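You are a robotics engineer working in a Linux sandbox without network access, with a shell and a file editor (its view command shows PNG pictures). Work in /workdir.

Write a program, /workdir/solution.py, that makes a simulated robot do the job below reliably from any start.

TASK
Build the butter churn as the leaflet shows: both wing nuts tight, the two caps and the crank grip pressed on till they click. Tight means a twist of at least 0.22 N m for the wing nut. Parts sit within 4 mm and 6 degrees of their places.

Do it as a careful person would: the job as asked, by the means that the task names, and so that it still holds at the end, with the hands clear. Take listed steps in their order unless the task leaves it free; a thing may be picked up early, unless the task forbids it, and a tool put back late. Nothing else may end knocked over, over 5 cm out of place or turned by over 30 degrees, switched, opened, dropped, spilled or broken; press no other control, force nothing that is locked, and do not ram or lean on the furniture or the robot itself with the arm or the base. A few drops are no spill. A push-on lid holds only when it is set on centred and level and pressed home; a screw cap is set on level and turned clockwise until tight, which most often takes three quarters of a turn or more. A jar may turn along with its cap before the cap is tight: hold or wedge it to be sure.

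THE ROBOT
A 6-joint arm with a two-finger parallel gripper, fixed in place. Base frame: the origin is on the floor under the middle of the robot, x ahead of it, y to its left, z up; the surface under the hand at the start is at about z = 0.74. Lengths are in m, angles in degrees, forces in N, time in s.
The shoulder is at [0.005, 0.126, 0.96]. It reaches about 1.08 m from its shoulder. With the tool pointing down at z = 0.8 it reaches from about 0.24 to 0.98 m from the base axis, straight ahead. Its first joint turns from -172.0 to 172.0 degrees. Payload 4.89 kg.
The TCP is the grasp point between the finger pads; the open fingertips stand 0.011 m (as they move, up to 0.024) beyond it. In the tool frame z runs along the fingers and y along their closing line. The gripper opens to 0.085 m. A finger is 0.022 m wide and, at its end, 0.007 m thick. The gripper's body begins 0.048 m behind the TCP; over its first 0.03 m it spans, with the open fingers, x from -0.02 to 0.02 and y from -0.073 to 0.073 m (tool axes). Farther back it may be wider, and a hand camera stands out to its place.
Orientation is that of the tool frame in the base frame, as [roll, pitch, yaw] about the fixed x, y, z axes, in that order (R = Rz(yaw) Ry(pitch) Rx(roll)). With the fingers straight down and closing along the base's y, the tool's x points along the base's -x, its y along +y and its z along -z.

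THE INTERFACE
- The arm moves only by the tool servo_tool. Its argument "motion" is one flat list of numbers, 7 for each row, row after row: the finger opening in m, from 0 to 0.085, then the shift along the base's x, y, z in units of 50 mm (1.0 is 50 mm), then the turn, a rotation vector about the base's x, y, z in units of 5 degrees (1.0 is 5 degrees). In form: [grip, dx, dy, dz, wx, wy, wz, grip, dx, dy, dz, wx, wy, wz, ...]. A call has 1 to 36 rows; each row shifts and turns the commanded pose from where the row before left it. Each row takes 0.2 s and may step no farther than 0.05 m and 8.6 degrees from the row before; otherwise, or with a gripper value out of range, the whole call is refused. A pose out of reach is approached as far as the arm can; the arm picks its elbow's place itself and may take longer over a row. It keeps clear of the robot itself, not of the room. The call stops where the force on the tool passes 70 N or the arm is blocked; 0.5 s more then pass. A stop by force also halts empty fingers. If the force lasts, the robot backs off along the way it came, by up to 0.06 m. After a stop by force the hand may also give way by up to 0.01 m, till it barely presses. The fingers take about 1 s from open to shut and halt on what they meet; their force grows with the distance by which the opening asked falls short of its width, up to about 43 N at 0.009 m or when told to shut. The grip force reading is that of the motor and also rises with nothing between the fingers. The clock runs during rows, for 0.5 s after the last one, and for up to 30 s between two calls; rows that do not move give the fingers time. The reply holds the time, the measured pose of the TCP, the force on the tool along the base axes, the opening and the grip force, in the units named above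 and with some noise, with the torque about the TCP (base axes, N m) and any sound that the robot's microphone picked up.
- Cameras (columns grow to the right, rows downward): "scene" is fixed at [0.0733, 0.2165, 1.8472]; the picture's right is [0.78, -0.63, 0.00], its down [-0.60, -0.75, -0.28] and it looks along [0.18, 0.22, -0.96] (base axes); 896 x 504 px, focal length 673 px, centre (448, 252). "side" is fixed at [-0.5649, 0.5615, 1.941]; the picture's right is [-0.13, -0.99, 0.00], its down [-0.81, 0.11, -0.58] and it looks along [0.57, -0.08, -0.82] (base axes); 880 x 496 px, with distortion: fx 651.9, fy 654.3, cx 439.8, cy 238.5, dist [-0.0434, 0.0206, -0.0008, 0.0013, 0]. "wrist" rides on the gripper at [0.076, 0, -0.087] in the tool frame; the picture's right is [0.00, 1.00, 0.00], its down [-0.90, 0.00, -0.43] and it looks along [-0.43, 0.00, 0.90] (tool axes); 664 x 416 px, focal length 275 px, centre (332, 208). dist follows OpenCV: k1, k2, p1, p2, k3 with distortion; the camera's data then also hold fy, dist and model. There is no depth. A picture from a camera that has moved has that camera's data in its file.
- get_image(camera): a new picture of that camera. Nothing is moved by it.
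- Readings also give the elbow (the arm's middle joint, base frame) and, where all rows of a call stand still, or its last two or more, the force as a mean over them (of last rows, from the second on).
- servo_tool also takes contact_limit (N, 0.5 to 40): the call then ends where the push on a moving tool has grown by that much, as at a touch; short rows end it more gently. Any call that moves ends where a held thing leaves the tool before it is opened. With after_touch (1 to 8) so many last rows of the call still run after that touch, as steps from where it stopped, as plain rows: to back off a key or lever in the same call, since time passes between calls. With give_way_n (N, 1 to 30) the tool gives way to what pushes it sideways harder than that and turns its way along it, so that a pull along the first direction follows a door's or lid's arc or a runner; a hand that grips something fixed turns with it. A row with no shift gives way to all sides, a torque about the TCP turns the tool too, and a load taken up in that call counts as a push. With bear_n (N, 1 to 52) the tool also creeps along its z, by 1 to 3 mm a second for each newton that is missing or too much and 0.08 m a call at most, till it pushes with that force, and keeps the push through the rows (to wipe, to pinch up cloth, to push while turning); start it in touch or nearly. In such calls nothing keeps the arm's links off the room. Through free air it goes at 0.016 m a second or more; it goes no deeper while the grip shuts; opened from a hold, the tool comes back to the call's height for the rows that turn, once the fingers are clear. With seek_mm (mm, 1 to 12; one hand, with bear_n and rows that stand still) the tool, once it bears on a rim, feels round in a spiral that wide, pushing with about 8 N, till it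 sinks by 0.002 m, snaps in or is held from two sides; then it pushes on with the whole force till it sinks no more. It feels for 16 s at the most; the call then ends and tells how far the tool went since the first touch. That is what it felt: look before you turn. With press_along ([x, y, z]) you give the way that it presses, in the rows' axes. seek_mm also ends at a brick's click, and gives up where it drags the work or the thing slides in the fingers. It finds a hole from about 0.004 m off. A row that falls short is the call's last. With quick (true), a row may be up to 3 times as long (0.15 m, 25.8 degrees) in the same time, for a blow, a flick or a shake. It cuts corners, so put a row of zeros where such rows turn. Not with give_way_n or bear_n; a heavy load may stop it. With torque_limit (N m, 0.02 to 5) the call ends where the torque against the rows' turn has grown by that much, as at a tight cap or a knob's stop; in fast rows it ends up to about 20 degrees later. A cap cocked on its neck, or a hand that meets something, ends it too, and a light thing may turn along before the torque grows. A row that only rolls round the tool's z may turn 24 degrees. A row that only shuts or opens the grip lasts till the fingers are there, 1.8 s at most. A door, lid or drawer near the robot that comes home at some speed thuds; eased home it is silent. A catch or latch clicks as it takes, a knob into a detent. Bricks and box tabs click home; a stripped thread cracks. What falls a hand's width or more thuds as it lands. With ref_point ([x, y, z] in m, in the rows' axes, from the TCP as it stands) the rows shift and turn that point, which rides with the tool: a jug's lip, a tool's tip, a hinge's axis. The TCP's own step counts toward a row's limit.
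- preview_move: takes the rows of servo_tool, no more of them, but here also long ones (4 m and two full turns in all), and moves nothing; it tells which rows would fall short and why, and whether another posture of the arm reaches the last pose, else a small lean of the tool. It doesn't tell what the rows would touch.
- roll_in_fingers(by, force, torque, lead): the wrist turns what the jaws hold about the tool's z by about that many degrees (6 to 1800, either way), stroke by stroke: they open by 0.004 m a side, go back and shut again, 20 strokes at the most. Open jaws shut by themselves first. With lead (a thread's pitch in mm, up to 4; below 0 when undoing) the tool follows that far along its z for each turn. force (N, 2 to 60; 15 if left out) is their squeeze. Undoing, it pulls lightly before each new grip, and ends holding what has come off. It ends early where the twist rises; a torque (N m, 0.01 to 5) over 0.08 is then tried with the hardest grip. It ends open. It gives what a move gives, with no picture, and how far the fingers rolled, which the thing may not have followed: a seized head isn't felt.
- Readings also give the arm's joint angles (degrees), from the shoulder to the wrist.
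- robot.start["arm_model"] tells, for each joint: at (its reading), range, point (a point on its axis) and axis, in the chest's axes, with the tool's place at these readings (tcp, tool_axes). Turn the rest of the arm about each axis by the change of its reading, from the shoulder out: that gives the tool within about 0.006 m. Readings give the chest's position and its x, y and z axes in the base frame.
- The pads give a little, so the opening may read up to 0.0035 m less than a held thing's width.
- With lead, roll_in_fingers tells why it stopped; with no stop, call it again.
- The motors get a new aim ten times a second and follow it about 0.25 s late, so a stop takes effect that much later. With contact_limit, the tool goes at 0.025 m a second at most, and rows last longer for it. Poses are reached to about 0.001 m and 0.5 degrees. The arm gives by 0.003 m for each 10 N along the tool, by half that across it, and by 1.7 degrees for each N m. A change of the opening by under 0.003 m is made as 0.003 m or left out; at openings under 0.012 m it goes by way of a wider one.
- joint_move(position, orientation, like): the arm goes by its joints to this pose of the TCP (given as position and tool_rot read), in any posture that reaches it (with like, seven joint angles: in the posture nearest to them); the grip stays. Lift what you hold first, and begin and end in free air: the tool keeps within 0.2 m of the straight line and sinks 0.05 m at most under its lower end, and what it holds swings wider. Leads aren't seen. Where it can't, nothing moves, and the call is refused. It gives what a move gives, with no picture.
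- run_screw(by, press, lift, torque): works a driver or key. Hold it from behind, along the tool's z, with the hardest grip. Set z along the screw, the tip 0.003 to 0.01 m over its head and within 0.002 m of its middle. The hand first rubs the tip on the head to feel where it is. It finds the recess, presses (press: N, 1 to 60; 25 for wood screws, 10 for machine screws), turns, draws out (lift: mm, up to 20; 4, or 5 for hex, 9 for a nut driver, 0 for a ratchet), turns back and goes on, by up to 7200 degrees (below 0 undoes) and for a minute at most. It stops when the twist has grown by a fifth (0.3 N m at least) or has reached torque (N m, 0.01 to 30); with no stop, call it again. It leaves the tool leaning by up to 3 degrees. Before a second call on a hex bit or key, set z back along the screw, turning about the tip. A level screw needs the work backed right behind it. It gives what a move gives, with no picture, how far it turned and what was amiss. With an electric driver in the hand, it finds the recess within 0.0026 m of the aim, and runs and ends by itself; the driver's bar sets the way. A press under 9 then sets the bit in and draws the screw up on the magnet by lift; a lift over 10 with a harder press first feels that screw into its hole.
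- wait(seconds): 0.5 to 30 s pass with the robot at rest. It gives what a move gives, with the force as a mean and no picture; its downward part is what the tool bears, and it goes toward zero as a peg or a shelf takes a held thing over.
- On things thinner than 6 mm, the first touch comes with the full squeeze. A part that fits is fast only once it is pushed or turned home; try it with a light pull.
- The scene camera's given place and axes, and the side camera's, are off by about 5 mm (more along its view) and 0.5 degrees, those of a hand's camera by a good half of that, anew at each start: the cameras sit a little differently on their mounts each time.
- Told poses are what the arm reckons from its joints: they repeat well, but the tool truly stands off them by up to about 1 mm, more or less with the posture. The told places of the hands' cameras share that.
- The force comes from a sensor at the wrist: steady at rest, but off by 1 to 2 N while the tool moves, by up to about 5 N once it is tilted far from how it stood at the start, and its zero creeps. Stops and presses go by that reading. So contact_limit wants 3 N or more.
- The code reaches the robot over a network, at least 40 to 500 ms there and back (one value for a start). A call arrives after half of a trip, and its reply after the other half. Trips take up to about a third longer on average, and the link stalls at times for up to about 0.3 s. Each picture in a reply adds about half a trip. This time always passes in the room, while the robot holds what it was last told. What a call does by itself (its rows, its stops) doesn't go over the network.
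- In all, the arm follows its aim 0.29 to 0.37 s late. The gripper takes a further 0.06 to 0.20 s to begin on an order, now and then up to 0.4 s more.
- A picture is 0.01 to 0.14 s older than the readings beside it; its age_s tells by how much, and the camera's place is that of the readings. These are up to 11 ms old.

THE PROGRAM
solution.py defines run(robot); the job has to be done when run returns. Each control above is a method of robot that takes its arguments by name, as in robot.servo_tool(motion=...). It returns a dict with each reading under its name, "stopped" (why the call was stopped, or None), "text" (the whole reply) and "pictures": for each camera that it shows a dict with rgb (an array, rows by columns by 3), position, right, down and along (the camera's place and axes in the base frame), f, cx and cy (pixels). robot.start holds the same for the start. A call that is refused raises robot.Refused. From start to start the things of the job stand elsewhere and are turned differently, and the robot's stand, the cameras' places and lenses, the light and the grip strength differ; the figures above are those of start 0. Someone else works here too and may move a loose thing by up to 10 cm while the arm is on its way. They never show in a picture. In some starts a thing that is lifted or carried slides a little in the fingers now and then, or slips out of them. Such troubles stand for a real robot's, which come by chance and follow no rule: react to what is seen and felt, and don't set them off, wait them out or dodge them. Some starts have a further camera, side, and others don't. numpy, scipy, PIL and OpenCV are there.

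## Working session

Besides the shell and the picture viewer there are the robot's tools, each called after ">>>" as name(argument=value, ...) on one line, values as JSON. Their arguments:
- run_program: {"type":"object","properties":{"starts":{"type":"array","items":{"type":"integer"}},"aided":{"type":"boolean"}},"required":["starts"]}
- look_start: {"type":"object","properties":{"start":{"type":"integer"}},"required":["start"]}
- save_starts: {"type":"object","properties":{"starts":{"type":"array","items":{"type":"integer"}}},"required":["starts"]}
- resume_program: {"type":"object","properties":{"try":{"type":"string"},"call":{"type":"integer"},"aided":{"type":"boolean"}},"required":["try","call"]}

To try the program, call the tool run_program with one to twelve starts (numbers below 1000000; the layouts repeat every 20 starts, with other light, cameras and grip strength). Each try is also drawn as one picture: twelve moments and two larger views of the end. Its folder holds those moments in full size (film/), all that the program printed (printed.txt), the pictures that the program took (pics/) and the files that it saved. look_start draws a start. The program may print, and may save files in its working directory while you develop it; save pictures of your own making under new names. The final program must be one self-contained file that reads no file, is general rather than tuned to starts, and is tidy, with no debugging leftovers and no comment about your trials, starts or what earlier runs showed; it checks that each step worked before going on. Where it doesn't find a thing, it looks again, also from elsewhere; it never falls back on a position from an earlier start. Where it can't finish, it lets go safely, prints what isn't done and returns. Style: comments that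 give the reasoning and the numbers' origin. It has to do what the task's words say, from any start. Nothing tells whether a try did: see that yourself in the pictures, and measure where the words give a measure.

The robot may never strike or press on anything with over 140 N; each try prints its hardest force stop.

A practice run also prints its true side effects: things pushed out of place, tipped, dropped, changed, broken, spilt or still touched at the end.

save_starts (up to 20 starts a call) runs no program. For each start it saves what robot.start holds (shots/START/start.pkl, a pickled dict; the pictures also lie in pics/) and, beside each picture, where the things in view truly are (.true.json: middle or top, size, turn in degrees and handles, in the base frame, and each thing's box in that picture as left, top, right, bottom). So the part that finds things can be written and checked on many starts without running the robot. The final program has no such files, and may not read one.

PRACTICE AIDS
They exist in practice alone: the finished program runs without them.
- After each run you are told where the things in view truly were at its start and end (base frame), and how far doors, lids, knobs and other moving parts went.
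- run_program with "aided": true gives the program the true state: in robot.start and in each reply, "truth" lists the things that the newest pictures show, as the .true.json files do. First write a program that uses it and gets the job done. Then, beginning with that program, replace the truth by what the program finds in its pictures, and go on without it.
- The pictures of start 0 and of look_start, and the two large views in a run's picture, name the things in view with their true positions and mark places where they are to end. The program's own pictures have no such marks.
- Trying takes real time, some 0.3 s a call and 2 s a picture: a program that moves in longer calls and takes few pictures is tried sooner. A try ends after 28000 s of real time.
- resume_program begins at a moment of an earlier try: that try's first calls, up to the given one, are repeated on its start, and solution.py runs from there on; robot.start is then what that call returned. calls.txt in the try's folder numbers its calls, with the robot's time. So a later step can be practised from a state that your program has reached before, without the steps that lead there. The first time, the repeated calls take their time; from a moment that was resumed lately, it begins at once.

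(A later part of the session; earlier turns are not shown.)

View /workdir/dev/v.png

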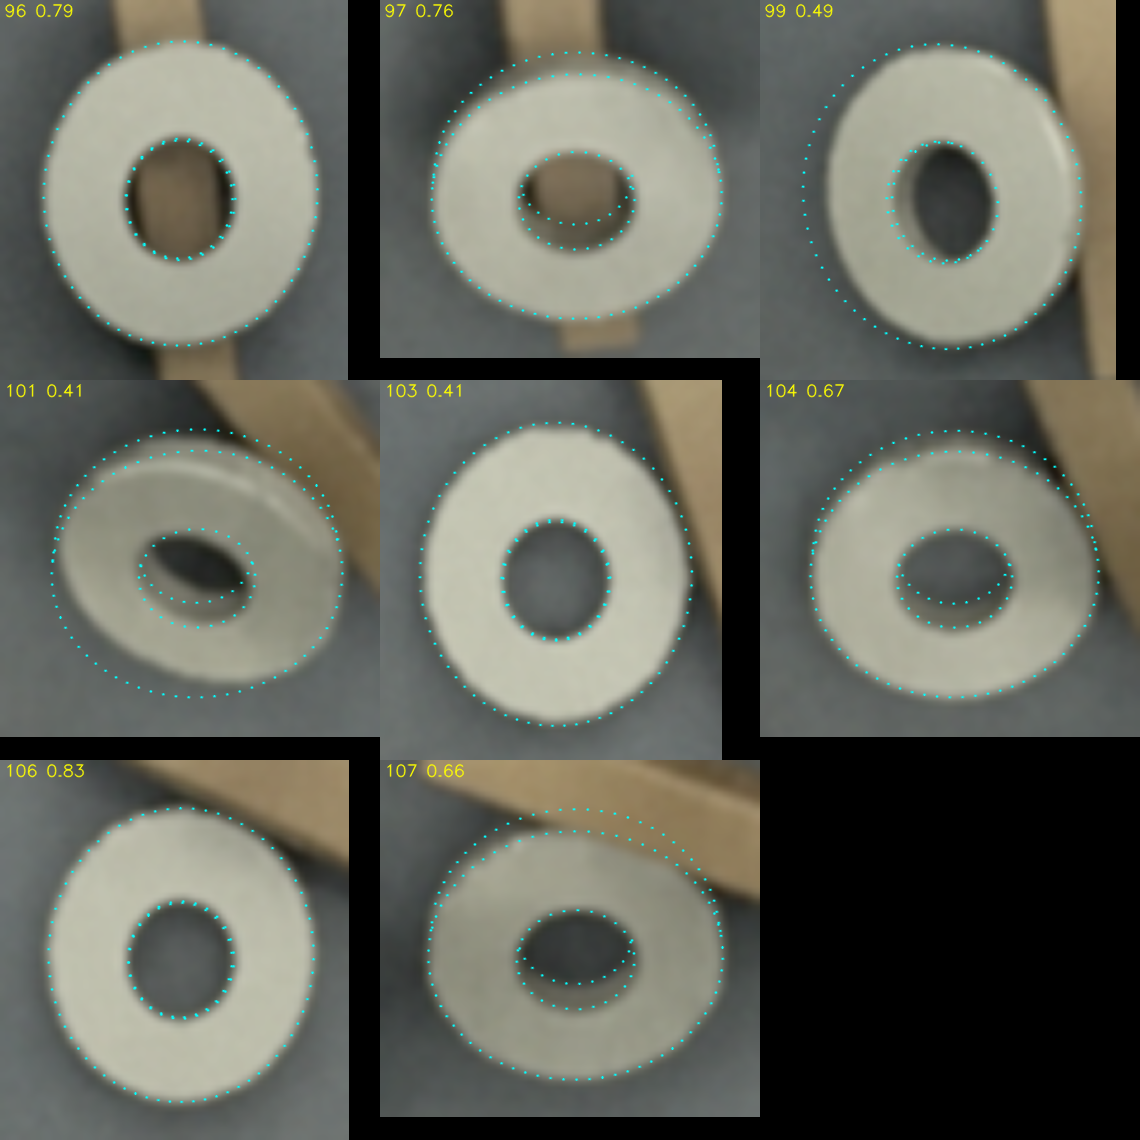

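```bash
cd /workdir/runs && echo "--- 8"; awk '/^== 7 /{f=1} f' 024_start8/log.txt | cut -c1-220 | head -22;  echo "--- 12"; awk '/^== 10 /{f=1} f' 024_start12/log.txt | cut -c1-200 | head -75
```

```text
--- 8
== 7 call 193 real 835 sim clock: 493.0 clicks 0
##### bridge
  84 find bridge v[63] 0.79 [635.97 414.53 752.39   0.07  -0.18 122.15] d [-0.17  0.41  0.03  0.34 -0.31  0.06]
  85 pick bridge v[64] 0.74 [635.99 414.7  752.52  -0.22  -0.16 122.18] d [ 0.02  0.16  0.13 -0.29  0.02  0.03]
  86 pick bridge v[63, 64] 0.77 [635.94 414.62 752.57   0.03  -0.09 122.18] d [-0.03  0.09  0.18 -0.04  0.09  0.03]
   #199 servo {'contact_limit': 6} [620.4 440.1 777.5] yaw 122.2 F [-0.2, 0.3, 0.2] T [-0.01, -0.03, 0.02] w 48.1 0.1 
   short pick -0.2 [0.4  0.11]
  87 check_hold bridge v[65] 0.69 [-29.93   0.07 -25.13  -0.77  -0.29  -0.24] d [ 0.01  0.07 -0.14 -0.5  -0.3  -0.21]
  88 check_hold bridge v[65] 0.69 [-29.93   0.07 -25.14  -0.8   -0.31  -0.24] d [ 0.01  0.07 -0.16 -0.53 -0.32 -0.22]
  89 check_hold bridge v[66] 0.66 [-29.81  -0.02 -25.12  -0.24  -0.2   -0.08] d [ 0.12 -0.1   0.01  0.53  0.1   0.16]
  90 check_hold bridge v[66] 0.66 [-29.8   -0.02 -25.1   -0.2   -0.17  -0.08] d [ 0.13 -0.09  0.03  0.57  0.12  0.15]
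  91 line_up stand v[66] 0.19 [278.63 528.33 740.4   -0.     0.   -49.83] d [ 0.51  0.43 -0.01  0.    0.    0.09]
!! The bridge: the stand is nowhere to be seen.
  92 check_hold bridge v[87] 0.66 [-29.8   -0.05 -25.2   -0.08  -0.45   0.03] d [ 0.   -0.03 -0.09  0.16 -0.26  0.11]
  93 check_hold bridge v[87] 0.66 [-29.8   -0.05 -25.2   -0.08  -0.47   0.03] d [ 0.01 -0.03 -0.08  0.16 -0.27  0.11]
  94 line_up stand v[87] 0.23 [278.59 528.3  740.4   -0.     0.   -49.84] d [ 0.47  0.4  -0.01  0.    0.    0.08]
!! The bridge: the stand is nowhere to be seen.
  95 check_hold bridge v[108] 0.65 [-29.74  -0.08 -25.4   -0.11  -0.83   0.04] d [ 0.06 -0.03 -0.2  -0.03 -0.37  0.02]
  96 check_hold bridge v[108] 0.65 [-29.74  -0.08 -25.41  -0.12  -0.84   0.04] d [ 0.06 -0.02 -0.2  -0.04 -0.39  0.01]
  97 line_up stand v[108] 0.24 [278.58 528.29 740.4   -0.     0.   -49.84] d [ 0.46  0.39 -0.01  0.    0.    0.08]
!! The bridge: the stand is nowhere to be seen.
  98 check_hold bridge v[129] 0.61 [-29.75  -0.04 -25.61   0.09  -0.92   0.05] d [-0.    0.03 -0.2   0.2  -0.1   0.  ]
--- 12
== 10 call 266 real 933 sim clock: 565.4 clicks 0
##### wing nut
  120 find wing nut v[86] 0.72 [514.67 343.38 744.3   -0.     0.    31.64] d [-0.08 -0.59 -0.03 -0.   -0.    0.3 ]
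  121 pick wing nut v[87] 0.57 [514.55 343.   744.83  -0.     0.    31.61] d [-0.12 -0.38  0.53  0.   -0.   -0.03]
  122 pick wing nut v[86, 87] 0.61 [514.64 343.15 744.75  -0.    -0.    31.44] d [-0.03 -0.23  0.45 -0.   -0.   -0.2 ]
   #273 servo {'contact_limit': 6} [514.4 343.4 770.7] yaw 9.2 F [-0.1, 0.0, 0.4] T [-0.01, -0.01, 0.02] w 33.6 0.0 
   short pick -0.9 [-0.24  0.25]
  123 check_hold wing nut v[88] 0.46 [  0.44   0.19 -25.74   0.02  -0.14  22.92] d [0.15 0.19 0.22 0.   0.08 0.19]
  124 check_hold wing nut v[88] 0.51 [ -0.7    0.11 -23.47  -1.6   -4.55  24.16] d [-0.99  0.11  2.48 -1.61 -4.32  1.42]
  125 check_hold wing nut v[89] 0.39 [  0.22  -0.03 -26.02   0.13  -0.18  22.81] d [-0.22 -0.22 -0.29  0.11 -0.04 -0.12]
  126 check_hold wing nut v[89] 0.46 [  0.48   0.1  -26.48   0.93   2.19  22.63] d [ 0.04 -0.1  -0.74  0.92  2.33 -0.29]
  127 line_up stand v[89] 0.76 [351.04 504.83 740.54  -0.     0.   -60.33] d [ 0.13 -0.02  0.06  0.   -0.    0.31]
  128 check_hold wing nut v[90] 0.42 [  0.29   0.17 -26.01   0.09  -0.02  22.69] d [ 0.07  0.2   0.01 -0.04  0.16 -0.12]
  129 check_hold wing nut v[90] 0.48 [  0.12   0.18 -26.16   1.06   3.1   22.44] d [-0.09  0.21 -0.14  0.93  3.28 -0.37]
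  130 line_up stand v[90] 0.57 [350.61 504.9  740.55  -0.     0.   -60.35] d [-0.43  0.07  0.01  0.   -0.   -0.02]
   #285 servo {'contact_limit': 5} [392.7 430.1 942.2] yaw 101.9 F [0.1, 0.0, 0.3] T [-0.07, 0.05, 0.01] w 16.3 32.5 ['stopped in row 6: TOUCH']
   short lower 1.9 [-0.19 -0.67]
   #287 servo {'torque_limit': 0.36} [393.  430.5 941.8] yaw -72.1 F [2.5, -2.0, 2.8] T [-0.14, 0.02, 0.04] w 16.3 31.7 
   #291 servo {'torque_limit': 0.15} [392.8 431.2 935.2] yaw -71.8 F [-1.3, -1.2, 0.2] T [-0.11, 0.02, 0.03] w 20.8 1.2 
   #293 servo {'torque_limit': 0.15} [392.7 430.8 934.7] yaw -71.7 F [0.2, -1.5, 0.0] T [-0.07, 0.05, 0.03] w 21.1 0.6 
   #295 servo {'torque_limit': 0.15} [392.8 431.3 935. ] yaw -71.6 F [-0.8, -1.9, -0.7] T [-0.02, 0.04, 0.04] w 21.1 0.7 
   #297 servo {'torque_limit': 0.15} [392.7 431.3 935.2] yaw -71.7 F [-1.4, -1.1, -1.0] T [-0.12, -0.03, 0.04] w 21.6 1.0 
   #299 servo {'torque_limit': 0.15} [392.6 430.8 934.7] yaw -71.8 F [0.3, -1.5, -0.5] T [-0.12, 0.09, 0.04] w 21.6 0.2 
   #301 servo {'torque_limit': 0.15} [392.9 431.  935. ] yaw -71.7 F [-1.0, -1.3, -0.6] T [-0.1, 0.05, 0.05] w 20.8 0.5 
   #303 servo {'torque_limit': 0.15} [392.7 430.7 935.2] yaw -71.8 F [-0.5, -1.5, -0.8] T [0.0, -0.03, 0.04] w 21.1 1.2 
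   #305 servo {'torque_limit': 0.15} [392.8 431.  934.8] yaw -71.7 F [-1.0, -1.6, -0.1] T [-0.05, 0.06, 0.05] w 21.1 1.2 
   #307 servo {'torque_limit': 0.15} [392.8 431.3 935.2] yaw -71.7 F [-0.7, -1.5, -0.7] T [-0.05, 0.09, 0.05] w 21.6 0.6 
   #309 servo {'torque_limit': 0.15} [392.8 431.2 935.3] yaw -71.6 F [-1.0, -1.1, -0.9] T [-0.1, 0.1, 0.04] w 20.8 0.7 
   #311 servo {'torque_limit': 0.15} [392.6 430.8 935.1] yaw -71.9 F [-0.2, -1.2, -0.2] T [-0.06, 0.03, 0.05] w 21.1 0.8 
   #313 servo {'torque_limit': 0.15} [392.2 431.1 934.6] yaw 80.3 F [-1.7, 0.4, -0.5] T [-0.08, 0.08, 0.04] w 21.1 0.8 ['stopped in row 7: the torque grew by the amount asked; the commanded pose is no
  131 confirm wing nut v[91, 92] 0.63 [390.89 432.11 908.33  -0.25   0.17  95.04] d [-1.77  1.08 -0.22 -0.25  0.17  6.44]
== 11 call 325 real 1217 sim clock: 721.9 clicks 0
##### wing nut
  132 find wing nut v[93] 0.55 [569.43 312.62 744.12  -0.     0.    30.81] d [-0.15 -0.61 -0.06  0.    0.   -0.44]
  133 pick wing nut v[94] 0.52 [568.6  312.15 745.37  -0.     0.    31.19] d [-0.83 -0.47  1.26 -0.   -0.    0.39]
  134 pick wing nut v[93, 94] 0.51 [569.3  312.44 744.58  -0.     0.    31.02] d [-0.13 -0.18  0.46  0.    0.    0.22]
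   #331 servo {'contact_limit': 6} [569.6 312.2 772.2] yaw 8.7 F [0.4, 0.6, -0.2] T [-0.1, 0.05, 0.02] w 33.6 0.1 
   short pick 0.7 [ 0.3  -0.24]
  135 check_hold wing nut v[95] 0.38 [  0.77   0.12 -26.75   0.16  -0.19  23.59] d [ 1.03  0.12  0.87 -0.02 -0.11  1.27]
  136 check_hold wing nut v[95] 0.48 [  0.87   0.18 -25.97  -1.16  -3.54  24.35] d [ 1.13  0.18  1.65 -1.34 -3.46  2.03]
  137 check_hold wing nut v[96] 0.46 [  0.85   0.12 -25.96  -0.9   -3.4   24.11] d [-0.02 -0.06  0.01  0.26  0.14 -0.24]
  138 check_hold wing nut v[96] 0.47 [  0.66   0.15 -26.23   0.58   1.07  22.4 ] d [-0.21 -0.02 -0.26  1.74  4.61 -1.95]
  139 line_up stand v[96] 0.12 [349.67 503.64 740.55  -0.     0.   -60.22] d [-0.94 -1.26  0.    0.    0.    0.13]
!! The wing nut: the stand is nowhere to be seen.
  140 check_hold wing nut v[117] 0.47 [  0.81   0.08 -25.95  -0.73  -3.26  23.85] d [-0.04 -0.03  0.    0.17  0.13 -0.25]
  141 check_hold wing nut v[117] 0.48 [  0.59   0.03 -26.    -0.13  -1.8   23.26] d [-0.26 -0.09 -0.04  0.76  1.6  -0.85]
  142 line_up stand v[117] 0.11 [349.64 503.51 740.55  -0.     0.   -60.24] d [-0.97 -1.4   0.    0.    0.    0.11]
!! The wing nut: the stand is nowhere to be seen.
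  143 check_hold wing nut v[138] 0.20 [  1.11  -0.32 -25.73  -0.43  -3.22  25.03] d [ 0.3  -0.4   0.23  0.3   0.04  1.17]
  144 check_hold wing nut v[138] 0.47 [  1.4    0.17 -23.29   0.32   0.64  22.73] d [ 0.59  0.09  2.66  1.05  3.91 -1.13]
  145 line_up stand v[138] 0.15 [352.44 505.31 740.55  -0.     0.   -60.62] d [ 1.83  0.4   0.   -0.   -0.   -0.27]
!! The wing nut: the stand is nowhere to be seen.
  146 check_hold wing nut v[159] 0.48 [  1.41   0.15 -23.23   0.12   0.74  22.48] d [ 0.01 -0.02  0.06 -0.21  0.09 -0.25]
  147 check_hold wing nut v[159] 0.48 [  1.04   0.11 -22.86   0.07   1.25  22.27] d [-0.36 -0.06  0.43 -0.25  0.61 -0.45]
  148 line_up stand v[159] 0.09 [349.68 503.62 740.55  -0.     0.   -60.19] d [-0.93 -1.29  0.    0.    0.    0.15]
!! The wing nut: the stand is nowhere to be seen.
  149 check_hold wing nut v[180] 0.40 [  2.85   0.16 -21.83   0.09   0.65  22.68] d [ 1.45  0.01  1.4  -0.03 -0.09  0.21]
  150 check_hold wing nut v[180] 0.45 [  2.21   0.1  -20.66  -0.3   -0.1   22.73] d [ 0.81 -0.05  2.57 -0.42 -0.83  0.25]
  151 line_up stand v[180] 0.10 [349.67 503.69 740.55  -0.     0.   -60.2 ] d [-0.94 -1.21  0.    0.    0.    0.15]
!! The wing nut: the stand is nowhere to be seen.
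!! Given up: the stand is nowhere to be seen. Not built in: wing nut, small gear, crank wheel, black cap, yellow cap, crank grip.
   #557 servo {'contact_limit': 5} [566.  312.5 768.7] yaw 8.2 F [0.2, 0.5, 0.4] T [-0.07, 0.01, 0.0] w 16.1 31.1 ['stopped in row 12: TOUCH']
   short withdraw 2.3 [-0.27  0.73]
== end call 559 real 2858 sim clock: 1710.0 clicks 0
```

```bash
cd /workdir/runs && echo "--- 11"; awk '/^== 8 /{f=1} f' 024_start11/log.txt | cut -c1-200 | head -110
```

```text
--- 11
== 8 call 218 real 848 sim clock: 511.2 clicks 0
##### thrust washer
  96 find thrust washer v[70] 0.83 [581.97 239.15 752.24  -0.    -0.    -0.  ] d [-0.05 -0.27 -0.16  0.    0.   -0.  ]
  97 pick thrust washer v[71] 0.76 [582.48 239.17 751.24  -0.    -0.    -0.  ] d [ 0.5   0.02 -1.01 -0.   -0.    0.  ]
  98 pick thrust washer v[70, 71] 0.80 [581.99 239.11 751.91  -0.    -0.    -0.  ] d [ 0.01 -0.03 -0.33 -0.    0.    0.  ]
   #227 servo {'contact_limit': 6} [581.9 239.2 776.2] yaw 14.7 F [-0.1, -0.5, 0.5] T [0.06, -0.03, 0.0] w 42.3 0.1 
   short pick -0.1 [-0.09  0.09]
  99 check_hold thrust washer v[72] 0.65 [  0.14  -0.02 -24.41  -0.21  -0.3  -14.7 ] d [ 0.04 -0.02 -0.02  0.06 -0.12 -0.  ]
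  100 check_hold thrust washer v[72] 0.66 [  0.77  -0.04 -25.21   0.01  -1.15 -14.7 ] d [ 0.67 -0.04 -0.82  0.28 -0.98 -0.  ]
  101 check_hold thrust washer v[73] 0.66 [  0.29  -0.05 -24.44  -0.14  -0.4  -14.7 ] d [ 0.15 -0.03 -0.03  0.06 -0.1  -0.  ]
  102 check_hold thrust washer v[73] 0.68 [  1.39  -0.06 -25.4    0.69  -3.52 -14.71] d [ 1.25 -0.04 -0.99  0.89 -3.22 -0.01]
  103 line_up bridge v[73] 0.74 [457.51 490.71 896.46  -0.     0.   -40.84] d [ 0.23  0.13  0.13 -0.    0.   -0.  ]
  104 check_hold thrust washer v[74] 0.66 [  0.37  -0.11 -24.52  -0.14  -0.38 -14.7 ] d [ 0.08 -0.06 -0.08 -0.    0.02  0.  ]
  105 check_hold thrust washer v[74] 0.67 [  1.31  -0.08 -25.73   0.15  -1.33 -14.7 ] d [ 1.02 -0.02 -1.29  0.29 -0.93 -0.  ]
  106 line_up bridge v[74] 0.77 [457.48 490.61 896.46  -0.     0.   -40.84] d [-0.03 -0.1   0.    0.    0.    0.  ]
   #236 servo {'contact_limit': 5} [423.3 451.  950.6] yaw 48.8 F [-0.2, -1.1, 0.4] T [0.15, -0.04, 0.01] w 26.0 33.3 
   short lower -0.4 [0.29 0.28]
   #237 servo {'contact_limit': 5} [423.  450.8 933. ] yaw 48.8 F [-0.1, -0.7, 0.6] T [0.09, -0.03, 0.0] w 26.0 33.2 
   short lower 0.0 [0.01 0.08]
  107 confirm thrust washer v[75, 76] 0.85 [422.56 450.63 908.7   -0.18  -0.15  34.1 ] d [-0.59 -0.26  0.24 -0.18 -0.15  0.  ]
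== 9 call 242 real 894 sim clock: 559.9 clicks 0
##### flanged bush
  108 find flanged bush v[77] 0.94 [534.03 290.1  744.76   0.    -0.     0.  ] d [-0.06 -0.23 -0.06  0.   -0.    0.  ]
  109 pick flanged bush v[78] 0.68 [533.77 290.22 744.59   0.    -0.    -0.  ] d [-0.26  0.12 -0.18  0.   -0.   -0.  ]
  110 pick flanged bush v[77, 78] 0.81 [533.96 290.21 744.36   0.    -0.     0.  ] d [-0.07  0.12 -0.4   0.   -0.   -0.  ]
   #249 servo {'contact_limit': 6} [533.8 290.1 775.8] yaw 29.9 F [-0.1, -0.6, 0.2] T [0.09, -0.03, 0.01] w 38.9 0.1 
   short pick 0.2 [-0.16 -0.11]
  111 check_hold flanged bush v[79] 0.66 [  0.41  -0.02 -31.43   0.11  -0.43 -29.9 ] d [ 0.16 -0.02  0.2   0.06 -0.34  0.  ]
  112 check_hold flanged bush v[79] 0.65 [  0.52  -0.04 -31.46   0.27  -1.08 -29.9 ] d [ 0.27 -0.04  0.18  0.22 -1.    0.  ]
  113 check_hold flanged bush v[80] 0.70 [  0.4   -0.05 -31.36   0.15  -0.62 -29.9 ] d [-0.01 -0.03  0.08  0.04 -0.19  0.  ]
  114 check_hold flanged bush v[80] 0.70 [  0.55  -0.07 -31.46   0.3   -1.06 -29.9 ] d [ 0.15 -0.05 -0.03  0.19 -0.64 -0.  ]
  115 line_up shaft v[80] 0.67 [456.91 490.66 773.49   0.11   0.01 -41.5 ] d [-0.01 -0.01 -0.    0.07  0.06  0.23]
  116 check_hold flanged bush v[81] 0.75 [  0.44  -0.07 -31.32   0.16  -0.72 -29.9 ] d [ 0.04 -0.01  0.03  0.01 -0.11  0.  ]
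  117 check_hold flanged bush v[81] 0.76 [  0.48  -0.07 -31.38   0.16  -0.78 -29.9 ] d [ 0.09 -0.02 -0.02  0.02 -0.16  0.  ]
  118 line_up shaft v[81] 0.65 [456.91 490.66 773.49   0.01  -0.   -41.47] d [ 0.    0.    0.   -0.1  -0.02  0.03]
   #260 servo {'contact_limit': 5} [457.2 491.  958.4] yaw 48.9 F [-0.1, -0.8, 0.5] T [0.09, -0.02, 0.0] w 23.7 40.4 
   short lower 0.6 [0.31 0.44]
   #261 servo {'contact_limit': 5} [457.2 490.9 938.7] yaw 48.9 F [-0.3, -1.0, 3.4] T [0.09, -0.02, -0.01] w 23.7 40.2 
   short lower 1.4 [-0.29  0.37]
   #267 servo {'contact_limit': 4} [457.5 490.2 943.2] yaw 4.3 F [-0.5, -0.8, 3.3] T [0.04, -0.01, 0.01] w 12.9 0.3 
   short press_home 1.4 [ 0.02 -0.41]
   #268 servo {'bear_n': 30} [458.1 490.3 936.3] yaw 4.3 F [-2.97, -3.2, 18.92] T [0.0, 0.09, 0.01] w 12.9 1.5 
   #269 servo {'bear_n': 50} [458.2 490.8 936.1] yaw 4.3 F [-7.25, -6.46, 46.39] T [-0.36, 0.17, -0.01] w 12.9 2.5 
   #270 servo {'bear_n': 50} [458.2 490.8 936.1] yaw 4.3 F [-5.73, -5.81, 49.28] T [-0.37, 0.18, -0.02] w 12.9 2.5 
   #271 servo {'bear_n': 1} [458.1 490.6 936.3] yaw 4.3 F [-0.98, -1.99, 14.95] T [0.06, -0.06, 0.0] w 12.0 0.1 
  119 confirm flanged bush v[82, 83] 0.75 [457.81 490.72 900.22  -0.28  -0.15  19.  ] d [ 0.33  0.12 -0.24 -0.28 -0.15  0.  ]
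== 10 call 276 real 994 sim clock: 631.8 clicks 0
##### wing nut
  120 find wing nut v[84] 0.60 [641.78 299.45 744.41  -0.     0.    23.57] d [-0.09 -0.31 -0.07 -0.    0.    0.27]
  121 pick wing nut v[85] 0.58 [640.91 299.35 745.3   -0.    -0.    23.2 ] d [-0.87 -0.11  0.89  0.   -0.   -0.37]
  122 pick wing nut v[84, 85] 0.60 [641.78 299.4  744.08  -0.     0.    23.41] d [-0.   -0.05 -0.34 -0.    0.   -0.16]
   #284 servo {'contact_limit': 6} [641.6 299.5 770.9] yaw 0.8 F [-0.2, -0.6, 0.2] T [0.07, -0.04, 0.0] w 32.9 0.0 
   short pick -0.1 [-0.18  0.1 ]
  123 check_hold wing nut v[86] 0.48 [  0.46   0.1  -26.55   0.22   0.14  23.03] d [0.29 0.1  0.27 0.12 0.18 0.42]
  124 check_hold wing nut v[86] 0.48 [ -0.24   0.12 -25.98   0.73   1.6   22.54] d [-0.41  0.12  0.84  0.64  1.64 -0.07]
  125 check_hold wing nut v[87] 0.49 [  0.42   0.21 -26.63   0.13   0.25  23.2 ] d [-0.04  0.1  -0.08 -0.08  0.11  0.17]
  126 check_hold wing nut v[87] 0.49 [  0.5    0.18 -26.84   0.18   0.61  23.23] d [ 0.04  0.07 -0.29 -0.04  0.47  0.2 ]
  127 line_up stand v[87] 0.75 [457.23 491.04 740.25  -0.    -0.   -40.64] d [ 0.07  0.05 -0.08 -0.    0.    0.11]
  128 check_hold wing nut v[88] 0.46 [  0.55   0.26 -26.53   0.15   0.33  22.09] d [ 0.12  0.05  0.1   0.01  0.08 -1.11]
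  129 check_hold wing nut v[88] 0.48 [  0.22   0.26 -26.31   0.33   1.    21.84] d [-0.2   0.05  0.32  0.19  0.75 -1.36]
  130 line_up stand v[88] 0.54 [456.65 491.23 740.25  -0.    -0.   -40.69] d [-0.58  0.19  0.01 -0.   -0.   -0.05]
   #295 servo {'contact_limit': 5} [521.9 434.8 942.7] yaw 117.3 F [-0.2, -0.6, 0.4] T [0.07, -0.04, 0.01] w 16.3 38.5 ['stopped in row 6: TOUCH']
   short lower 2.2 [ 0.22 -0.51]
   #297 servo {'torque_limit': 0.36} [521.6 435.4 941.9] yaw -79.0 F [1.4, -3.2, 3.2] T [0.09, -0.02, 0.03] w 16.3 38.5 
   #301 servo {'torque_limit': 0.15} [520.9 435.7 934.6] yaw -78.9 F [-0.8, -1.3, -0.4] T [0.11, -0.05, 0.03] w 21.6 0.8 
   #303 servo {'torque_limit': 0.15} [520.8 435.7 934.5] yaw -78.9 F [-0.2, -0.8, 0.0] T [0.1, -0.05, 0.03] w 20.7 0.7 
   #305 servo {'torque_limit': 0.15} [520.6 435.9 934.4] yaw -79.1 F [-0.3, -0.5, -0.1] T [0.13, -0.07, 0.02] w 21.2 0.4 
   #307 servo {'torque_limit': 0.15} [521.1 435.7 934.5] yaw -79.2 F [0.2, -0.5, -0.3] T [0.09, -0.05, 0.03] w 21.6 1.1 
   #309 servo {'torque_limit': 0.15} [521.2 435.6 934.3] yaw -79.1 F [0.0, -0.9, 0.0] T [0.1, -0.04, 0.03] w 21.6 0.8 
   #311 servo {'torque_limit': 0.15} [520.9 435.9 934.3] yaw -79.0 F [-0.1, -1.4, 0.3] T [0.11, -0.05, 0.03] w 21.6 1.2 
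   #313 servo {'torque_limit': 0.15} [521.1 435.8 934.3] yaw -79.0 F [0.4, -0.7, 0.1] T [0.17, -0.03, 0.03] w 21.2 0.9 
   #315 servo {'torque_limit': 0.15} [521.1 435.8 934.2] yaw -79.3 F [0.0, -0.6, -0.2] T [0.06, -0.06, 0.03] w 21.2 1.2 
   #317 servo {'torque_limit': 0.15} [520.9 435.9 934.1] yaw -78.9 F [-0.1, -0.9, -0.2] T [0.1, -0.06, 0.04] w 21.6 1.4 
   #319 servo {'torque_limit': 0.15} [521.4 435.5 934.2] yaw -78.8 F [-0.3, -1.2, -0.1] T [0.09, -0.08, 0.02] w 21.6 0.9 
   #321 servo {'torque_limit': 0.15} [521.2 435.8 934.3] yaw -78.7 F [-0.3, -0.8, 0.1] T [0.14, -0.07, 0.08] w 22.3 1.8 
   #323 servo {'torque_limit': 0.15} [520.9 436.  934.3] yaw 95.0 F [-0.1, -0.5, -0.1] T [0.06, -0.02, 0.0] w 21.2 0.1 ['stopped in row 5: the torque grew by the amount asked; the commanded pose is no
  131 confirm wing nut v[89, 90] 0.62 [521.79 435.47 907.87  -0.52  -0.08 111.71] d [ 0.69 -0.34 -0.39 -0.52 -0.08  4.91]
== 11 call 334 real 1271 sim clock: 797.9 clicks 0
##### wing nut
  132 find wing nut v[91] 0.81 [592.15 337.71 744.55  -0.     0.    23.11] d [ 0.08 -0.28 -0.03 -0.   -0.   -0.25]
  133 pick wing nut v[92] 0.55 [591.51 337.99 744.99  -0.     0.    23.56] d [-0.64  0.29  0.44  0.    0.    0.44]
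  134 pick wing nut v[91, 92] 0.67 [592.17 337.87 743.9   -0.     0.    23.43] d [ 0.03  0.16 -0.65 -0.    0.    0.32]
   #342 servo {'contact_limit': 6} [592.  338.3 770.8] yaw 0.9 F [-0.2, -0.9, 0.4] T [0.14, -0.06, 0.01] w 32.9 0.0 
   short pick 0.0 [-0.17  0.43]
  135 check_hold wing nut v[93] 0.50 [  0.57   0.23 -26.59  -0.24   0.35  23.13] d [0.45 0.23 0.41 0.   0.14 0.59]
  136 check_hold wing nut v[93] 0.50 [  2.07   0.3  -28.28  -0.28  -0.28  23.4 ] d [ 1.95  0.3  -1.28 -0.04 -0.49  0.86]
  137 check_hold wing nut v[94] 0.46 [  0.49   0.09 -26.71  -0.41   0.38  22.7 ] d [-0.08 -0.14 -0.12 -0.17  0.03 -0.43]
  138 check_hold wing nut v[94] 0.48 [  0.66   0.04 -26.94  -0.6    0.35  22.68] d [ 0.09 -0.19 -0.35 -0.36  0.   -0.45]
  139 line_up stand v[94] 0.84 [456.7  491.43 740.2   -0.    -0.   -40.74] d [ 0.06  0.2  -0.06 -0.    0.   -0.06]
  140 check_hold wing nut v[95] 0.51 [  0.47   0.07 -26.71  -0.45   0.61  22.57] d [-0.02 -0.02  0.   -0.04  0.24 -0.12]
  141 check_hold wing nut v[95] 0.50 [  0.43   0.03 -26.69  -0.54   0.81  22.49] d [-0.06 -0.06  0.02 -0.14  0.44 -0.2 ]
  142 line_up stand v[95] 0.70 [456.9  491.13 740.19  -0.    -0.   -40.71] d [ 0.2  -0.31 -0.   -0.    0.    0.03]
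   #352 servo {'contact_limit': 5} [392.9 546.1 942.3] yaw 121.4 F [-0.6, -0.8, 3.2] T [0.07, -0.01, 0.02] w 16.3 32.2 
   short lower 1.7 [-0.2 -0.1]
   #354 servo {'torque_limit': 0.36} [392.4 546.2 941.6] yaw -63.4 F [1.5, -4.2, 4.0] T [-0.03, -0.2, 0.03] w 16.3 32.6 
   #358 servo {'torque_limit': 0.15} [392.  546.5 934.6] yaw -63.5 F [-0.5, -1.4, -0.8] T [0.08, -0.04, 0.03] w 20.7 0.7 
   #360 servo {'torque_limit': 0.15} [391.9 546.5 934. ] yaw -63.5 F [0.5, -0.7, -0.1] T [0.09, -0.02, 0.05] w 20.7 0.9 
   #362 servo {'torque_limit': 0.15} [392.3 546.3 934.3] yaw -63.8 F [0.4, -0.8, -0.2] T [0.14, -0.02, 0.03] w 21.2 0.6 
   #364 servo {'torque_limit': 0.15} [392.7 546.2 934. ] yaw -63.8 F [-0.2, -1.1, 0.0] T [0.1, -0.05, 0.04] w 21.6 0.5 
   #366 servo {'torque_limit': 0.15} [392.5 546.3 934. ] yaw -63.7 F [-0.1, -0.7, -0.1] T [0.1, -0.05, 0.03] w 21.6 0.6 
   #368 servo {'torque_limit': 0.15} [392.5 546.3 934.4] yaw -63.7 F [0.0, -0.9, -0.2] T [0.12, -0.05, 0.04] w 22.1 0.5 
   #370 servo {'torque_limit': 0.15} [392.3 546.5 934.3] yaw -63.5 F [0.1, -0.9, -0.1] T [0.07, -0.04, 0.03] w 21.2 0.3 
   #372 servo {'torque_limit': 0.15} [392.6 546.4 934.2] yaw -63.8 F [0.2, -0.7, -0.2] T [0.1, -0.02, 0.04] w 21.2 1.3 
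   #374 servo {'torque_limit': 0.15} [391.9 546.6 934.6] yaw -63.6 F [-0.3, -1.0, -1.0] T [0.06, -0.01, 0.03] w 21.2 0.2 
   #376 servo {'torque_limit': 0.15} [392.4 546.3 934.1] yaw -63.6 F [0.1, -0.6, 0.3] T [0.11, -0.05, 0.04] w 21.6 1.0 
   #378 servo {'torque_limit': 0.15} [392.6 546.1 934.6] yaw -63.7 F [-0.5, -0.7, 0.0] T [0.11, -0.09, 0.02] w 21.6 0.6 
   #380 servo {'torque_limit': 0.15} [394.5 546.9 936.6] yaw 101.6 F [5.1, 0.5, 2.1] T [0.05, 0.01, -0.04] w 34.0 40.6 ['heard: thud', 'stopped in row 5: the torque grew by the amount asked; the comma
   #403 servo {} [392.8 546.7 935. ] yaw 9.9 F [-3.33, 3.96, 0.74] T [0.14, -0.03, 0.01] w 20.7 0.7 ['stopped in row 3: the held thing left the tool; the commanded pose is now the measured one']
  143 confirm wing nut v[96, 97] 0.40 [392.91 547.96 908.47   0.11  -0.13 -69.36] d [ 0.44  1.39  0.28  0.11 -0.13  0.94]
== 12 call 437 real 1748 sim clock: 1037.5 clicks 0
```

```bash
cd /workdir/runs && sed -n '311,322p' 024_start12/calls.txt | cut -c1-250; ls 024_start12 | head -40; grep -h "#3[0-9][0-9].*torque grew\|#[0-9]* servo {} " 024_start*/log.txt | cut -c1-260 | head -50
```

```text
311 696.7 s servo_tool
312 700.2 s servo_tool
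313 702.8 s servo_tool
314 704.2 s servo_tool
315 706.3 s servo_tool
316 708.4 s servo_tool
317 709.8 s servo_tool
318 711.8 s servo_tool
319 713.2 s servo_tool
320 715.3 s servo_tool
321 717.9 s servo_tool
322 719.9 s servo_tool
calls.txt
film
film.png
log.txt
pics
printed.txt
solution.py
state_0.pkl
state_1.pkl
state_10.pkl
state_11.pkl
state_2.pkl
state_3.pkl
state_4.pkl
state_5.pkl
state_6.pkl
state_7.pkl
state_8.pkl
state_9.pkl
state_end.pkl
views.pkl
   #313 servo {'torque_limit': 0.15} [402.3 384.2 935.1] yaw 96.1 F [-1.7, 2.7, -0.2] T [-0.02, -0.17, 0.08] w 20.4 9.4 ['stopped in row 5: the torque grew by the amount asked; the commanded pose is now the measured one']
   #316 servo {} [402.6 384.1 935.4] yaw 85.0 F [1.17, 0.03, -0.43] T [0.1, -0.11, 0.41] w 20.9 23.8 ['stopped in row 3: the held thing left the tool; the commanded pose is now the measured one']
   #370 servo {'torque_limit': 0.15} [280.9 499.2 934.1] yaw 94.9 F [-1.6, 0.3, -0.5] T [-0.05, -0.22, -0.02] w 20.9 0.1 ['stopped in row 7: the torque grew by the amount asked; the commanded pose is now the measured one']
   #374 servo {} [281.1 498.6 934.1] yaw 79.1 F [-1.42, 0.63, -0.6] T [-0.12, -0.26, -0.03] w 23.7 0.1 ['stopped in row 3: the held thing left the tool; the commanded pose is now the measured one']
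   #456 servo {} [305.9 403.5 986. ] yaw 46.3 F [-1.0, 0.7, -0.7] T [-0.13, -0.14, -0.03] w 2.0 0.0 ['stopped in row 3: the held thing left the tool; the commanded pose is now the measured one']
   #488 servo {} [342.1 440.1 985.6] yaw 46.1 F [-1.0, -0.4, -1.2] T [0.03, -0.14, -0.03] w 2.0 0.0 ['stopped in row 3: the held thing left the tool; the commanded pose is now the measured one']
   #514 servo {} [ 288.7  384.6 1000.1] yaw 46.1 F [-0.9, -0.1, -1.6] T [-0.02, -0.12, -0.02] w 2.0 0.0 ['stopped in row 3: the held thing left the tool; the commanded pose is now the measured one']
   #312 servo {'torque_limit': 0.15} [476.7 308.9 934.4] yaw -74.5 F [-0.6, -1.0, -0.3] T [0.16, -0.09, 0.0] w 20.4 0.0 ['stopped in row 21: the torque grew by the amount asked; the commanded pose is now the measured one']
   #368 servo {'torque_limit': 0.15} [337.9 406.1 934.7] yaw -69.9 F [-3.1, 0.2, 0.2] T [0.1, -0.07, 0.14] w 20.1 5.9 ['stopped in row 21: the torque grew by the amount asked; the commanded pose is now the measured one']
   #503 servo {} [ 363.4  293.1 1001.1] yaw 55.1 F [-0.3, -1.3, -1.0] T [0.18, -0.06, -0.03] w 2.0 0.1 ['stopped in row 3: the held thing left the tool; the commanded pose is now the measured one']
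   #323 servo {'torque_limit': 0.15} [520.9 436.  934.3] yaw 95.0 F [-0.1, -0.5, -0.1] T [0.06, -0.02, 0.0] w 21.2 0.1 ['stopped in row 5: the torque grew by the amount asked; the commanded pose is now the measured one']
   #380 servo {'torque_limit': 0.15} [394.5 546.9 936.6] yaw 101.6 F [5.1, 0.5, 2.1] T [0.05, 0.01, -0.04] w 34.0 40.6 ['heard: thud', 'stopped in row 5: the torque grew by the amount asked; the commanded pose is now the measured one']
   #403 servo {} [392.8 546.7 935. ] yaw 9.9 F [-3.33, 3.96, 0.74] T [0.14, -0.03, 0.01] w 20.7 0.7 ['stopped in row 3: the held thing left the tool; the commanded pose is now the measured one']
   #313 servo {'torque_limit': 0.15} [392.2 431.1 934.6] yaw 80.3 F [-1.7, 0.4, -0.5] T [-0.08, 0.08, 0.04] w 21.1 0.8 ['stopped in row 7: the torque grew by the amount asked; the commanded pose is now the measured one']
   #311 servo {'torque_limit': 0.15} [473.  451.3 933.6] yaw 95.0 F [-0.1, -0.7, -0.2] T [0.09, -0.02, 0.0] w 20.9 0.0 ['stopped in row 5: the torque grew by the amount asked; the commanded pose is now the measured one']
   #372 servo {'torque_limit': 0.15} [353.2 572.4 934.1] yaw 96.4 F [0.6, -0.1, -0.5] T [0.0, 0.08, 0.0] w 21.1 0.0 ['stopped in row 7: the torque grew by the amount asked; the commanded pose is now the measured one']
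   #485 servo {} [412.9 511.  985.4] yaw 44.3 F [0.2, -0.5, -0.1] T [0.06, 0.03, 0.0] w 2.0 0.0 ['stopped in row 3: the held thing left the tool; the commanded pose is now the measured one']
   #316 servo {'torque_limit': 0.15} [429.8 527.8 933.4] yaw 92.0 F [0.1, 1.0, -0.6] T [-0.13, 0.02, 0.03] w 21.3 0.0 ['stopped in row 6: the torque grew by the amount asked; the commanded pose is now the measured one']
   #373 servo {'torque_limit': 0.15} [317.5 657.  933.7] yaw 91.6 F [0.4, 2.5, -0.6] T [0.01, 0.1, 0.18] w 18.4 6.6 ['stopped in row 8: the torque grew by the amount asked; the commanded pose is now the measured one']
   #374 servo {} [317.7 656.2 933.7] yaw 88.2 F [1.6, 2.1, -0.6] T [-0.19, 0.16, 0.04] w 21.3 0.4 ['stopped in row 2: the held thing left the tool; the commanded pose is now the measured one']
   #511 servo {} [ 315.4  540.6 1000.3] yaw 41.1 F [0.3, 0.9, -1.0] T [-0.12, 0.05, 0.04] w 1.9 0.0 ['stopped in row 3: the held thing left the tool; the commanded pose is now the measured one']
   #200 servo {} [816.5 360.8 802.2] yaw -37.5 F [0.39, 0.17, -0.26] T [-0.09, 0.08, 0.0] w 22.0 0.1 ['stopped in row 7: the held thing left the tool; the commanded pose is now the measured one']
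   #330 servo {'torque_limit': 0.15} [528.8 423.3 934.7] yaw 87.4 F [0.4, 0.5, 0.2] T [0.0, -0.07, 0.09] w 18.4 4.4 ['stopped in row 5: the torque grew by the amount asked; the commanded pose is now the measured one']
   #384 servo {'torque_limit': 0.15} [417.9 550.3 934.3] yaw 93.6 F [-0.1, 0.0, -0.1] T [-0.01, -0.02, 0.02] w 21.2 0.0 ['stopped in row 6: the torque grew by the amount asked; the commanded pose is now the measured one']
   #494 servo {} [473.6 486.8 985.3] yaw 41.2 F [-0.2, 0.5, -0.3] T [-0.09, -0.02, -0.01] w 2.2 0.0 ['stopped in row 2: the held thing left the tool; the commanded pose is now the measured one']
   #312 servo {'torque_limit': 0.15} [512.  403.9 935. ] yaw 89.4 F [0.4, 2.0, 0.3] T [0.01, 0.04, 0.15] w 19.2 6.3 ['stopped in row 5: the torque grew by the amount asked; the commanded pose is now the measured one']
   #368 servo {'torque_limit': 0.15} [400.3 530.2 934.5] yaw 94.5 F [0.5, -0.6, 0.2] T [0.1, 0.08, 0.01] w 20.8 0.1 ['stopped in row 6: the torque grew by the amount asked; the commanded pose is now the measured one']
   #372 servo {} [400.3 530.2 934.6] yaw 78.7 F [0.6, -0.47, 0.36] T [0.13, 0.07, 0.01] w 21.6 0.0 ['stopped in row 3: the held thing left the tool; the commanded pose is now the measured one']
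   #446 servo {} [417.6 431.6 982.9] yaw 41.2 F [0.8, -0.1, 0.5] T [0.02, 0.13, 0.01] w 2.0 0.1 ['stopped in row 2: the held thing left the tool; the commanded pose is now the measured one']
   #474 servo {} [456.2 465.4 986.6] yaw 41.1 F [0.5, -0.1, -0.1] T [0.03, 0.08, 0.0] w 2.0 0.0 ['stopped in row 3: the held thing left the tool; the commanded pose is now the measured one']
   #500 servo {} [ 397.6  414.4 1000. ] yaw 41.2 F [0.8, 0.3, -0.2] T [-0.04, 0.11, -0.01] w 2.0 0.1 ['stopped in row 2: the held thing left the tool; the commanded pose is now the measured one']
   #217 servo {} [584.2 264.2 778.2] yaw 30.1 F [-0.59, -0.06, 2.08] T [-0.03, -0.03, 0.0] w 16.4 0.0 ['stopped in row 1: the held thing left the tool; the commanded pose is now the measured one']
   #323 servo {'torque_limit': 0.15} [502.6 338.8 933.9] yaw -86.1 F [0.1, -0.1, -1.1] T [0.0, 0.0, 0.09] w 22.4 2.9 ['stopped in row 21: the torque grew by the amount asked; the commanded pose is now the measured one']
   #377 servo {'torque_limit': 0.15} [392.4 467.7 934.1] yaw 90.8 F [0.7, -0.4, -0.8] T [0.06, 0.06, 0.08] w 19.3 2.6 ['stopped in row 6: the torque grew by the amount asked; the commanded pose is now the measured one']
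   #455 servo {} [407.9 368.2 985.4] yaw 40.6 F [-0.2, -0.3, -1.3] T [0.04, -0.01, 0.0] w 0.8 0.0 ['stopped in row 3: the held thing left the tool; the commanded pose is now the measured one']
   #481 servo {} [448.4 402.6 986. ] yaw 40.5 F [0.0, -0.6, -1.2] T [0.06, 0.02, -0.01] w 2.0 0.0 ['stopped in row 3: the held thing left the tool; the commanded pose is now the measured one']
   #509 servo {} [ 389.   351.8 1000.7] yaw 40.8 F [0.4, -0.7, -0.3] T [0.1, 0.06, 0.0] w 2.0 0.0 ['stopped in row 3: the held thing left the tool; the commanded pose is now the measured one']
   #312 servo {'torque_limit': 0.15} [512.7 387.3 934.2] yaw -75.8 F [0.8, 0.0, -0.6] T [-0.02, 0.1, 0.02] w 20.4 0.0 ['stopped in row 21: the torque grew by the amount asked; the commanded pose is now the measured one']
   #370 servo {'torque_limit': 0.15} [378.3 491.4 934.9] yaw 106.1 F [0.3, 0.4, 0.1] T [-0.06, 0.05, -0.02] w 20.8 0.0 ['stopped in row 5: the torque grew by the amount asked; the commanded pose is now the measured one']
   #514 servo {} [ 399.1  378.  1001. ] yaw 52.5 F [0.3, -0.1, -0.7] T [-0.01, 0.04, -0.01] w 1.2 0.0 ['stopped in row 3: the held thing left the tool; the commanded pose is now the measured one']
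```

```bash
cd /workdir/runs && for s in 1 3 4 6 9 10 11 12 13 14; do echo "-- $s"; grep -A1 "torque grew" 024_start$s/log.txt | cut -c1-130; grep "^== 1[12] " 024_start$s/log.txt; done
```

```text
-- 1
   #313 servo {'torque_limit': 0.15} [402.3 384.2 935.1] yaw 96.1 F [-1.7, 2.7, -0.2] T [-0.02, -0.17, 0.08] w 20.4 9.4 ['stopped 
   #316 servo {} [402.6 384.1 935.4] yaw 85.0 F [1.17, 0.03, -0.43] T [0.1, -0.11, 0.41] w 20.9 23.8 ['stopped in row 3: the held 
--
   #370 servo {'torque_limit': 0.15} [280.9 499.2 934.1] yaw 94.9 F [-1.6, 0.3, -0.5] T [-0.05, -0.22, -0.02] w 20.9 0.1 ['stopped
   #374 servo {} [281.1 498.6 934.1] yaw 79.1 F [-1.42, 0.63, -0.6] T [-0.12, -0.26, -0.03] w 23.7 0.1 ['stopped in row 3: the hel
== 11 call 321 real 1272 sim clock: 822.8 clicks 0
== 12 call 380 real 1558 sim clock: 996.3 clicks 0
-- 3
   #330 servo {'torque_limit': 0.15} [528.8 423.3 934.7] yaw 87.4 F [0.4, 0.5, 0.2] T [0.0, -0.07, 0.09] w 18.4 4.4 ['stopped in r
  135 confirm wing nut v[92, 93] 0.61 [529.8  422.   907.76  -0.09  -0.21 115.23] d [ 0.68 -0.84 -0.31 -0.09 -0.21  0.43]
--
   #384 servo {'torque_limit': 0.15} [417.9 550.3 934.3] yaw 93.6 F [-0.1, 0.0, -0.1] T [-0.01, -0.02, 0.02] w 21.2 0.0 ['stopped 
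  147 confirm wing nut v[99, 100] 0.65 [418.26 550.15 908.36  -0.36   0.14 119.51] d [ 0.3  -0.31  0.34 -0.36  0.14  2.01]
== 11 call 337 real 1283 sim clock: 860.2 clicks 0
== 12 call 392 real 1548 sim clock: 1027.2 clicks 0
-- 4
   #312 servo {'torque_limit': 0.15} [512.  403.9 935. ] yaw 89.4 F [0.4, 2.0, 0.3] T [0.01, 0.04, 0.15] w 19.2 6.3 ['stopped in r
  131 confirm wing nut v[89, 90] 0.58 [512.68 402.39 908.83  -0.33  -0.26 118.23] d [ 0.4  -0.95  0.45 -0.33 -0.26  0.93]
--
   #368 servo {'torque_limit': 0.15} [400.3 530.2 934.5] yaw 94.5 F [0.5, -0.6, 0.2] T [0.1, 0.08, 0.01] w 20.8 0.1 ['stopped in r
   #372 servo {} [400.3 530.2 934.6] yaw 78.7 F [0.6, -0.47, 0.36] T [0.13, 0.07, 0.01] w 21.6 0.0 ['stopped in row 3: the held th
== 11 call 319 real 1208 sim clock: 760.3 clicks 0
== 12 call 378 real 1479 sim clock: 927.6 clicks 0
-- 6
   #323 servo {'torque_limit': 0.15} [502.6 338.8 933.9] yaw -86.1 F [0.1, -0.1, -1.1] T [0.0, 0.0, 0.09] w 22.4 2.9 ['stopped in 
  131 confirm wing nut v[89, 90] 0.60 [503.06 337.67 907.81  -0.03   0.42 -72.36] d [-0.11 -0.91  0.   -0.03  0.42 -2.46]
--
   #377 servo {'torque_limit': 0.15} [392.4 467.7 934.1] yaw 90.8 F [0.7, -0.4, -0.8] T [0.06, 0.06, 0.08] w 19.3 2.6 ['stopped in
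  143 confirm wing nut v[96, 97] 0.65 [392.83 467.77 907.89  -0.35   0.18 117.23] d [ 0.49 -0.2   0.1  -0.35  0.18  2.63]
== 11 call 333 real 1274 sim clock: 837.5 clicks 0
== 12 call 385 real 1518 sim clock: 997.2 clicks 0
-- 9
   #312 servo {'torque_limit': 0.15} [512.7 387.3 934.2] yaw -75.8 F [0.8, 0.0, -0.6] T [-0.02, 0.1, 0.02] w 20.4 0.0 ['stopped in
  131 confirm wing nut v[89, 90] 0.55 [512.34 387.32 908.03  -0.09   0.16 -61.9 ] d [-0.21 -0.41 -0.04 -0.09  0.16  5.8 ]
--
   #370 servo {'torque_limit': 0.15} [378.3 491.4 934.9] yaw 106.1 F [0.3, 0.4, 0.1] T [-0.06, 0.05, -0.02] w 20.8 0.0 ['stopped i
  143 confirm wing nut v[96, 97] 0.62 [378.47 491.78 907.98  -0.3    0.31 119.37] d [-0.27  0.44 -0.02 -0.3   0.31  5.07]
== 11 call 324 real 1219 sim clock: 733.1 clicks 0
== 12 call 382 real 1472 sim clock: 894.3 clicks 0
-- 10
   #312 servo {'torque_limit': 0.15} [476.7 308.9 934.4] yaw -74.5 F [-0.6, -1.0, -0.3] T [0.16, -0.09, 0.0] w 20.4 0.0 ['stopped 
  131 confirm wing nut v[89, 90] 0.69 [476.77 308.56 908.02  -0.02   0.16 -48.2 ] d [-0.25 -0.49 -0.01 -0.02  0.16  2.7 ]
--
   #368 servo {'torque_limit': 0.15} [337.9 406.1 934.7] yaw -69.9 F [-3.1, 0.2, 0.2] T [0.1, -0.07, 0.14] w 20.1 5.9 ['stopped in
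  143 confirm wing nut v[96, 97] 0.63 [337.52 406.25 907.76   0.07   0.06 -47.01] d [-0.9   0.4  -0.27  0.07  0.06  3.19]
== 11 call 320 real 1181 sim clock: 731.9 clicks 0
== 12 call 377 real 1428 sim clock: 890.2 clicks 0
-- 11
   #323 servo {'torque_limit': 0.15} [520.9 436.  934.3] yaw 95.0 F [-0.1, -0.5, -0.1] T [0.06, -0.02, 0.0] w 21.2 0.1 ['stopped i
  131 confirm wing nut v[89, 90] 0.62 [521.79 435.47 907.87  -0.52  -0.08 111.71] d [ 0.69 -0.34 -0.39 -0.52 -0.08  4.91]
--
   #380 servo {'torque_limit': 0.15} [394.5 546.9 936.6] yaw 101.6 F [5.1, 0.5, 2.1] T [0.05, 0.01, -0.04] w 34.0 40.6 ['heard: th
   #403 servo {} [392.8 546.7 935. ] yaw 9.9 F [-3.33, 3.96, 0.74] T [0.14, -0.03, 0.01] w 20.7 0.7 ['stopped in row 3: the held t
== 11 call 334 real 1271 sim clock: 797.9 clicks 0
== 12 call 437 real 1748 sim clock: 1037.5 clicks 0
-- 12
   #313 servo {'torque_limit': 0.15} [392.2 431.1 934.6] yaw 80.3 F [-1.7, 0.4, -0.5] T [-0.08, 0.08, 0.04] w 21.1 0.8 ['stopped i
  131 confirm wing nut v[91, 92] 0.63 [390.89 432.11 908.33  -0.25   0.17  95.04] d [-1.77  1.08 -0.22 -0.25  0.17  6.44]
== 11 call 325 real 1217 sim clock: 721.9 clicks 0
-- 13
   #311 servo {'torque_limit': 0.15} [473.  451.3 933.6] yaw 95.0 F [-0.1, -0.7, -0.2] T [0.09, -0.02, 0.0] w 20.9 0.0 ['stopped i
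  131 confirm wing nut v[89, 90] 0.59 [473.43 451.18 907.88  -0.4    0.01 111.09] d [ 0.33 -0.04 -0.   -0.4   0.01  4.19]
--
   #372 servo {'torque_limit': 0.15} [353.2 572.4 934.1] yaw 96.4 F [0.6, -0.1, -0.5] T [0.0, 0.08, 0.0] w 21.1 0.0 ['stopped in r
  143 confirm wing nut v[96, 97] 0.58 [354.   572.14 907.98  -0.32  -0.21 118.62] d [ 0.38 -0.25  0.12 -0.32 -0.21 -1.18]
== 11 call 322 real 1165 sim clock: 684.1 clicks 0
== 12 call 380 real 1385 sim clock: 830.3 clicks 0
-- 14
   #316 servo {'torque_limit': 0.15} [429.8 527.8 933.4] yaw 92.0 F [0.1, 1.0, -0.6] T [-0.13, 0.02, 0.03] w 21.3 0.0 ['stopped in
  131 confirm wing nut v[89, 90] 0.65 [429.94 528.07 907.92  -0.51   0.05 112.97] d [ 0.41 -0.09  0.33 -0.51  0.05  4.77]
--
   #373 servo {'torque_limit': 0.15} [317.5 657.  933.7] yaw 91.6 F [0.4, 2.5, -0.6] T [0.01, 0.1, 0.18] w 18.4 6.6 ['stopped in r
   #374 servo {} [317.7 656.2 933.7] yaw 88.2 F [1.6, 2.1, -0.6] T [-0.19, 0.16, 0.04] w 21.3 0.4 ['stopped in row 2: the held thi
== 11 call 326 real 1146 sim clock: 689.4 clicks 0
== 12 call 382 real 1379 sim clock: 838.0 clicks 0
```

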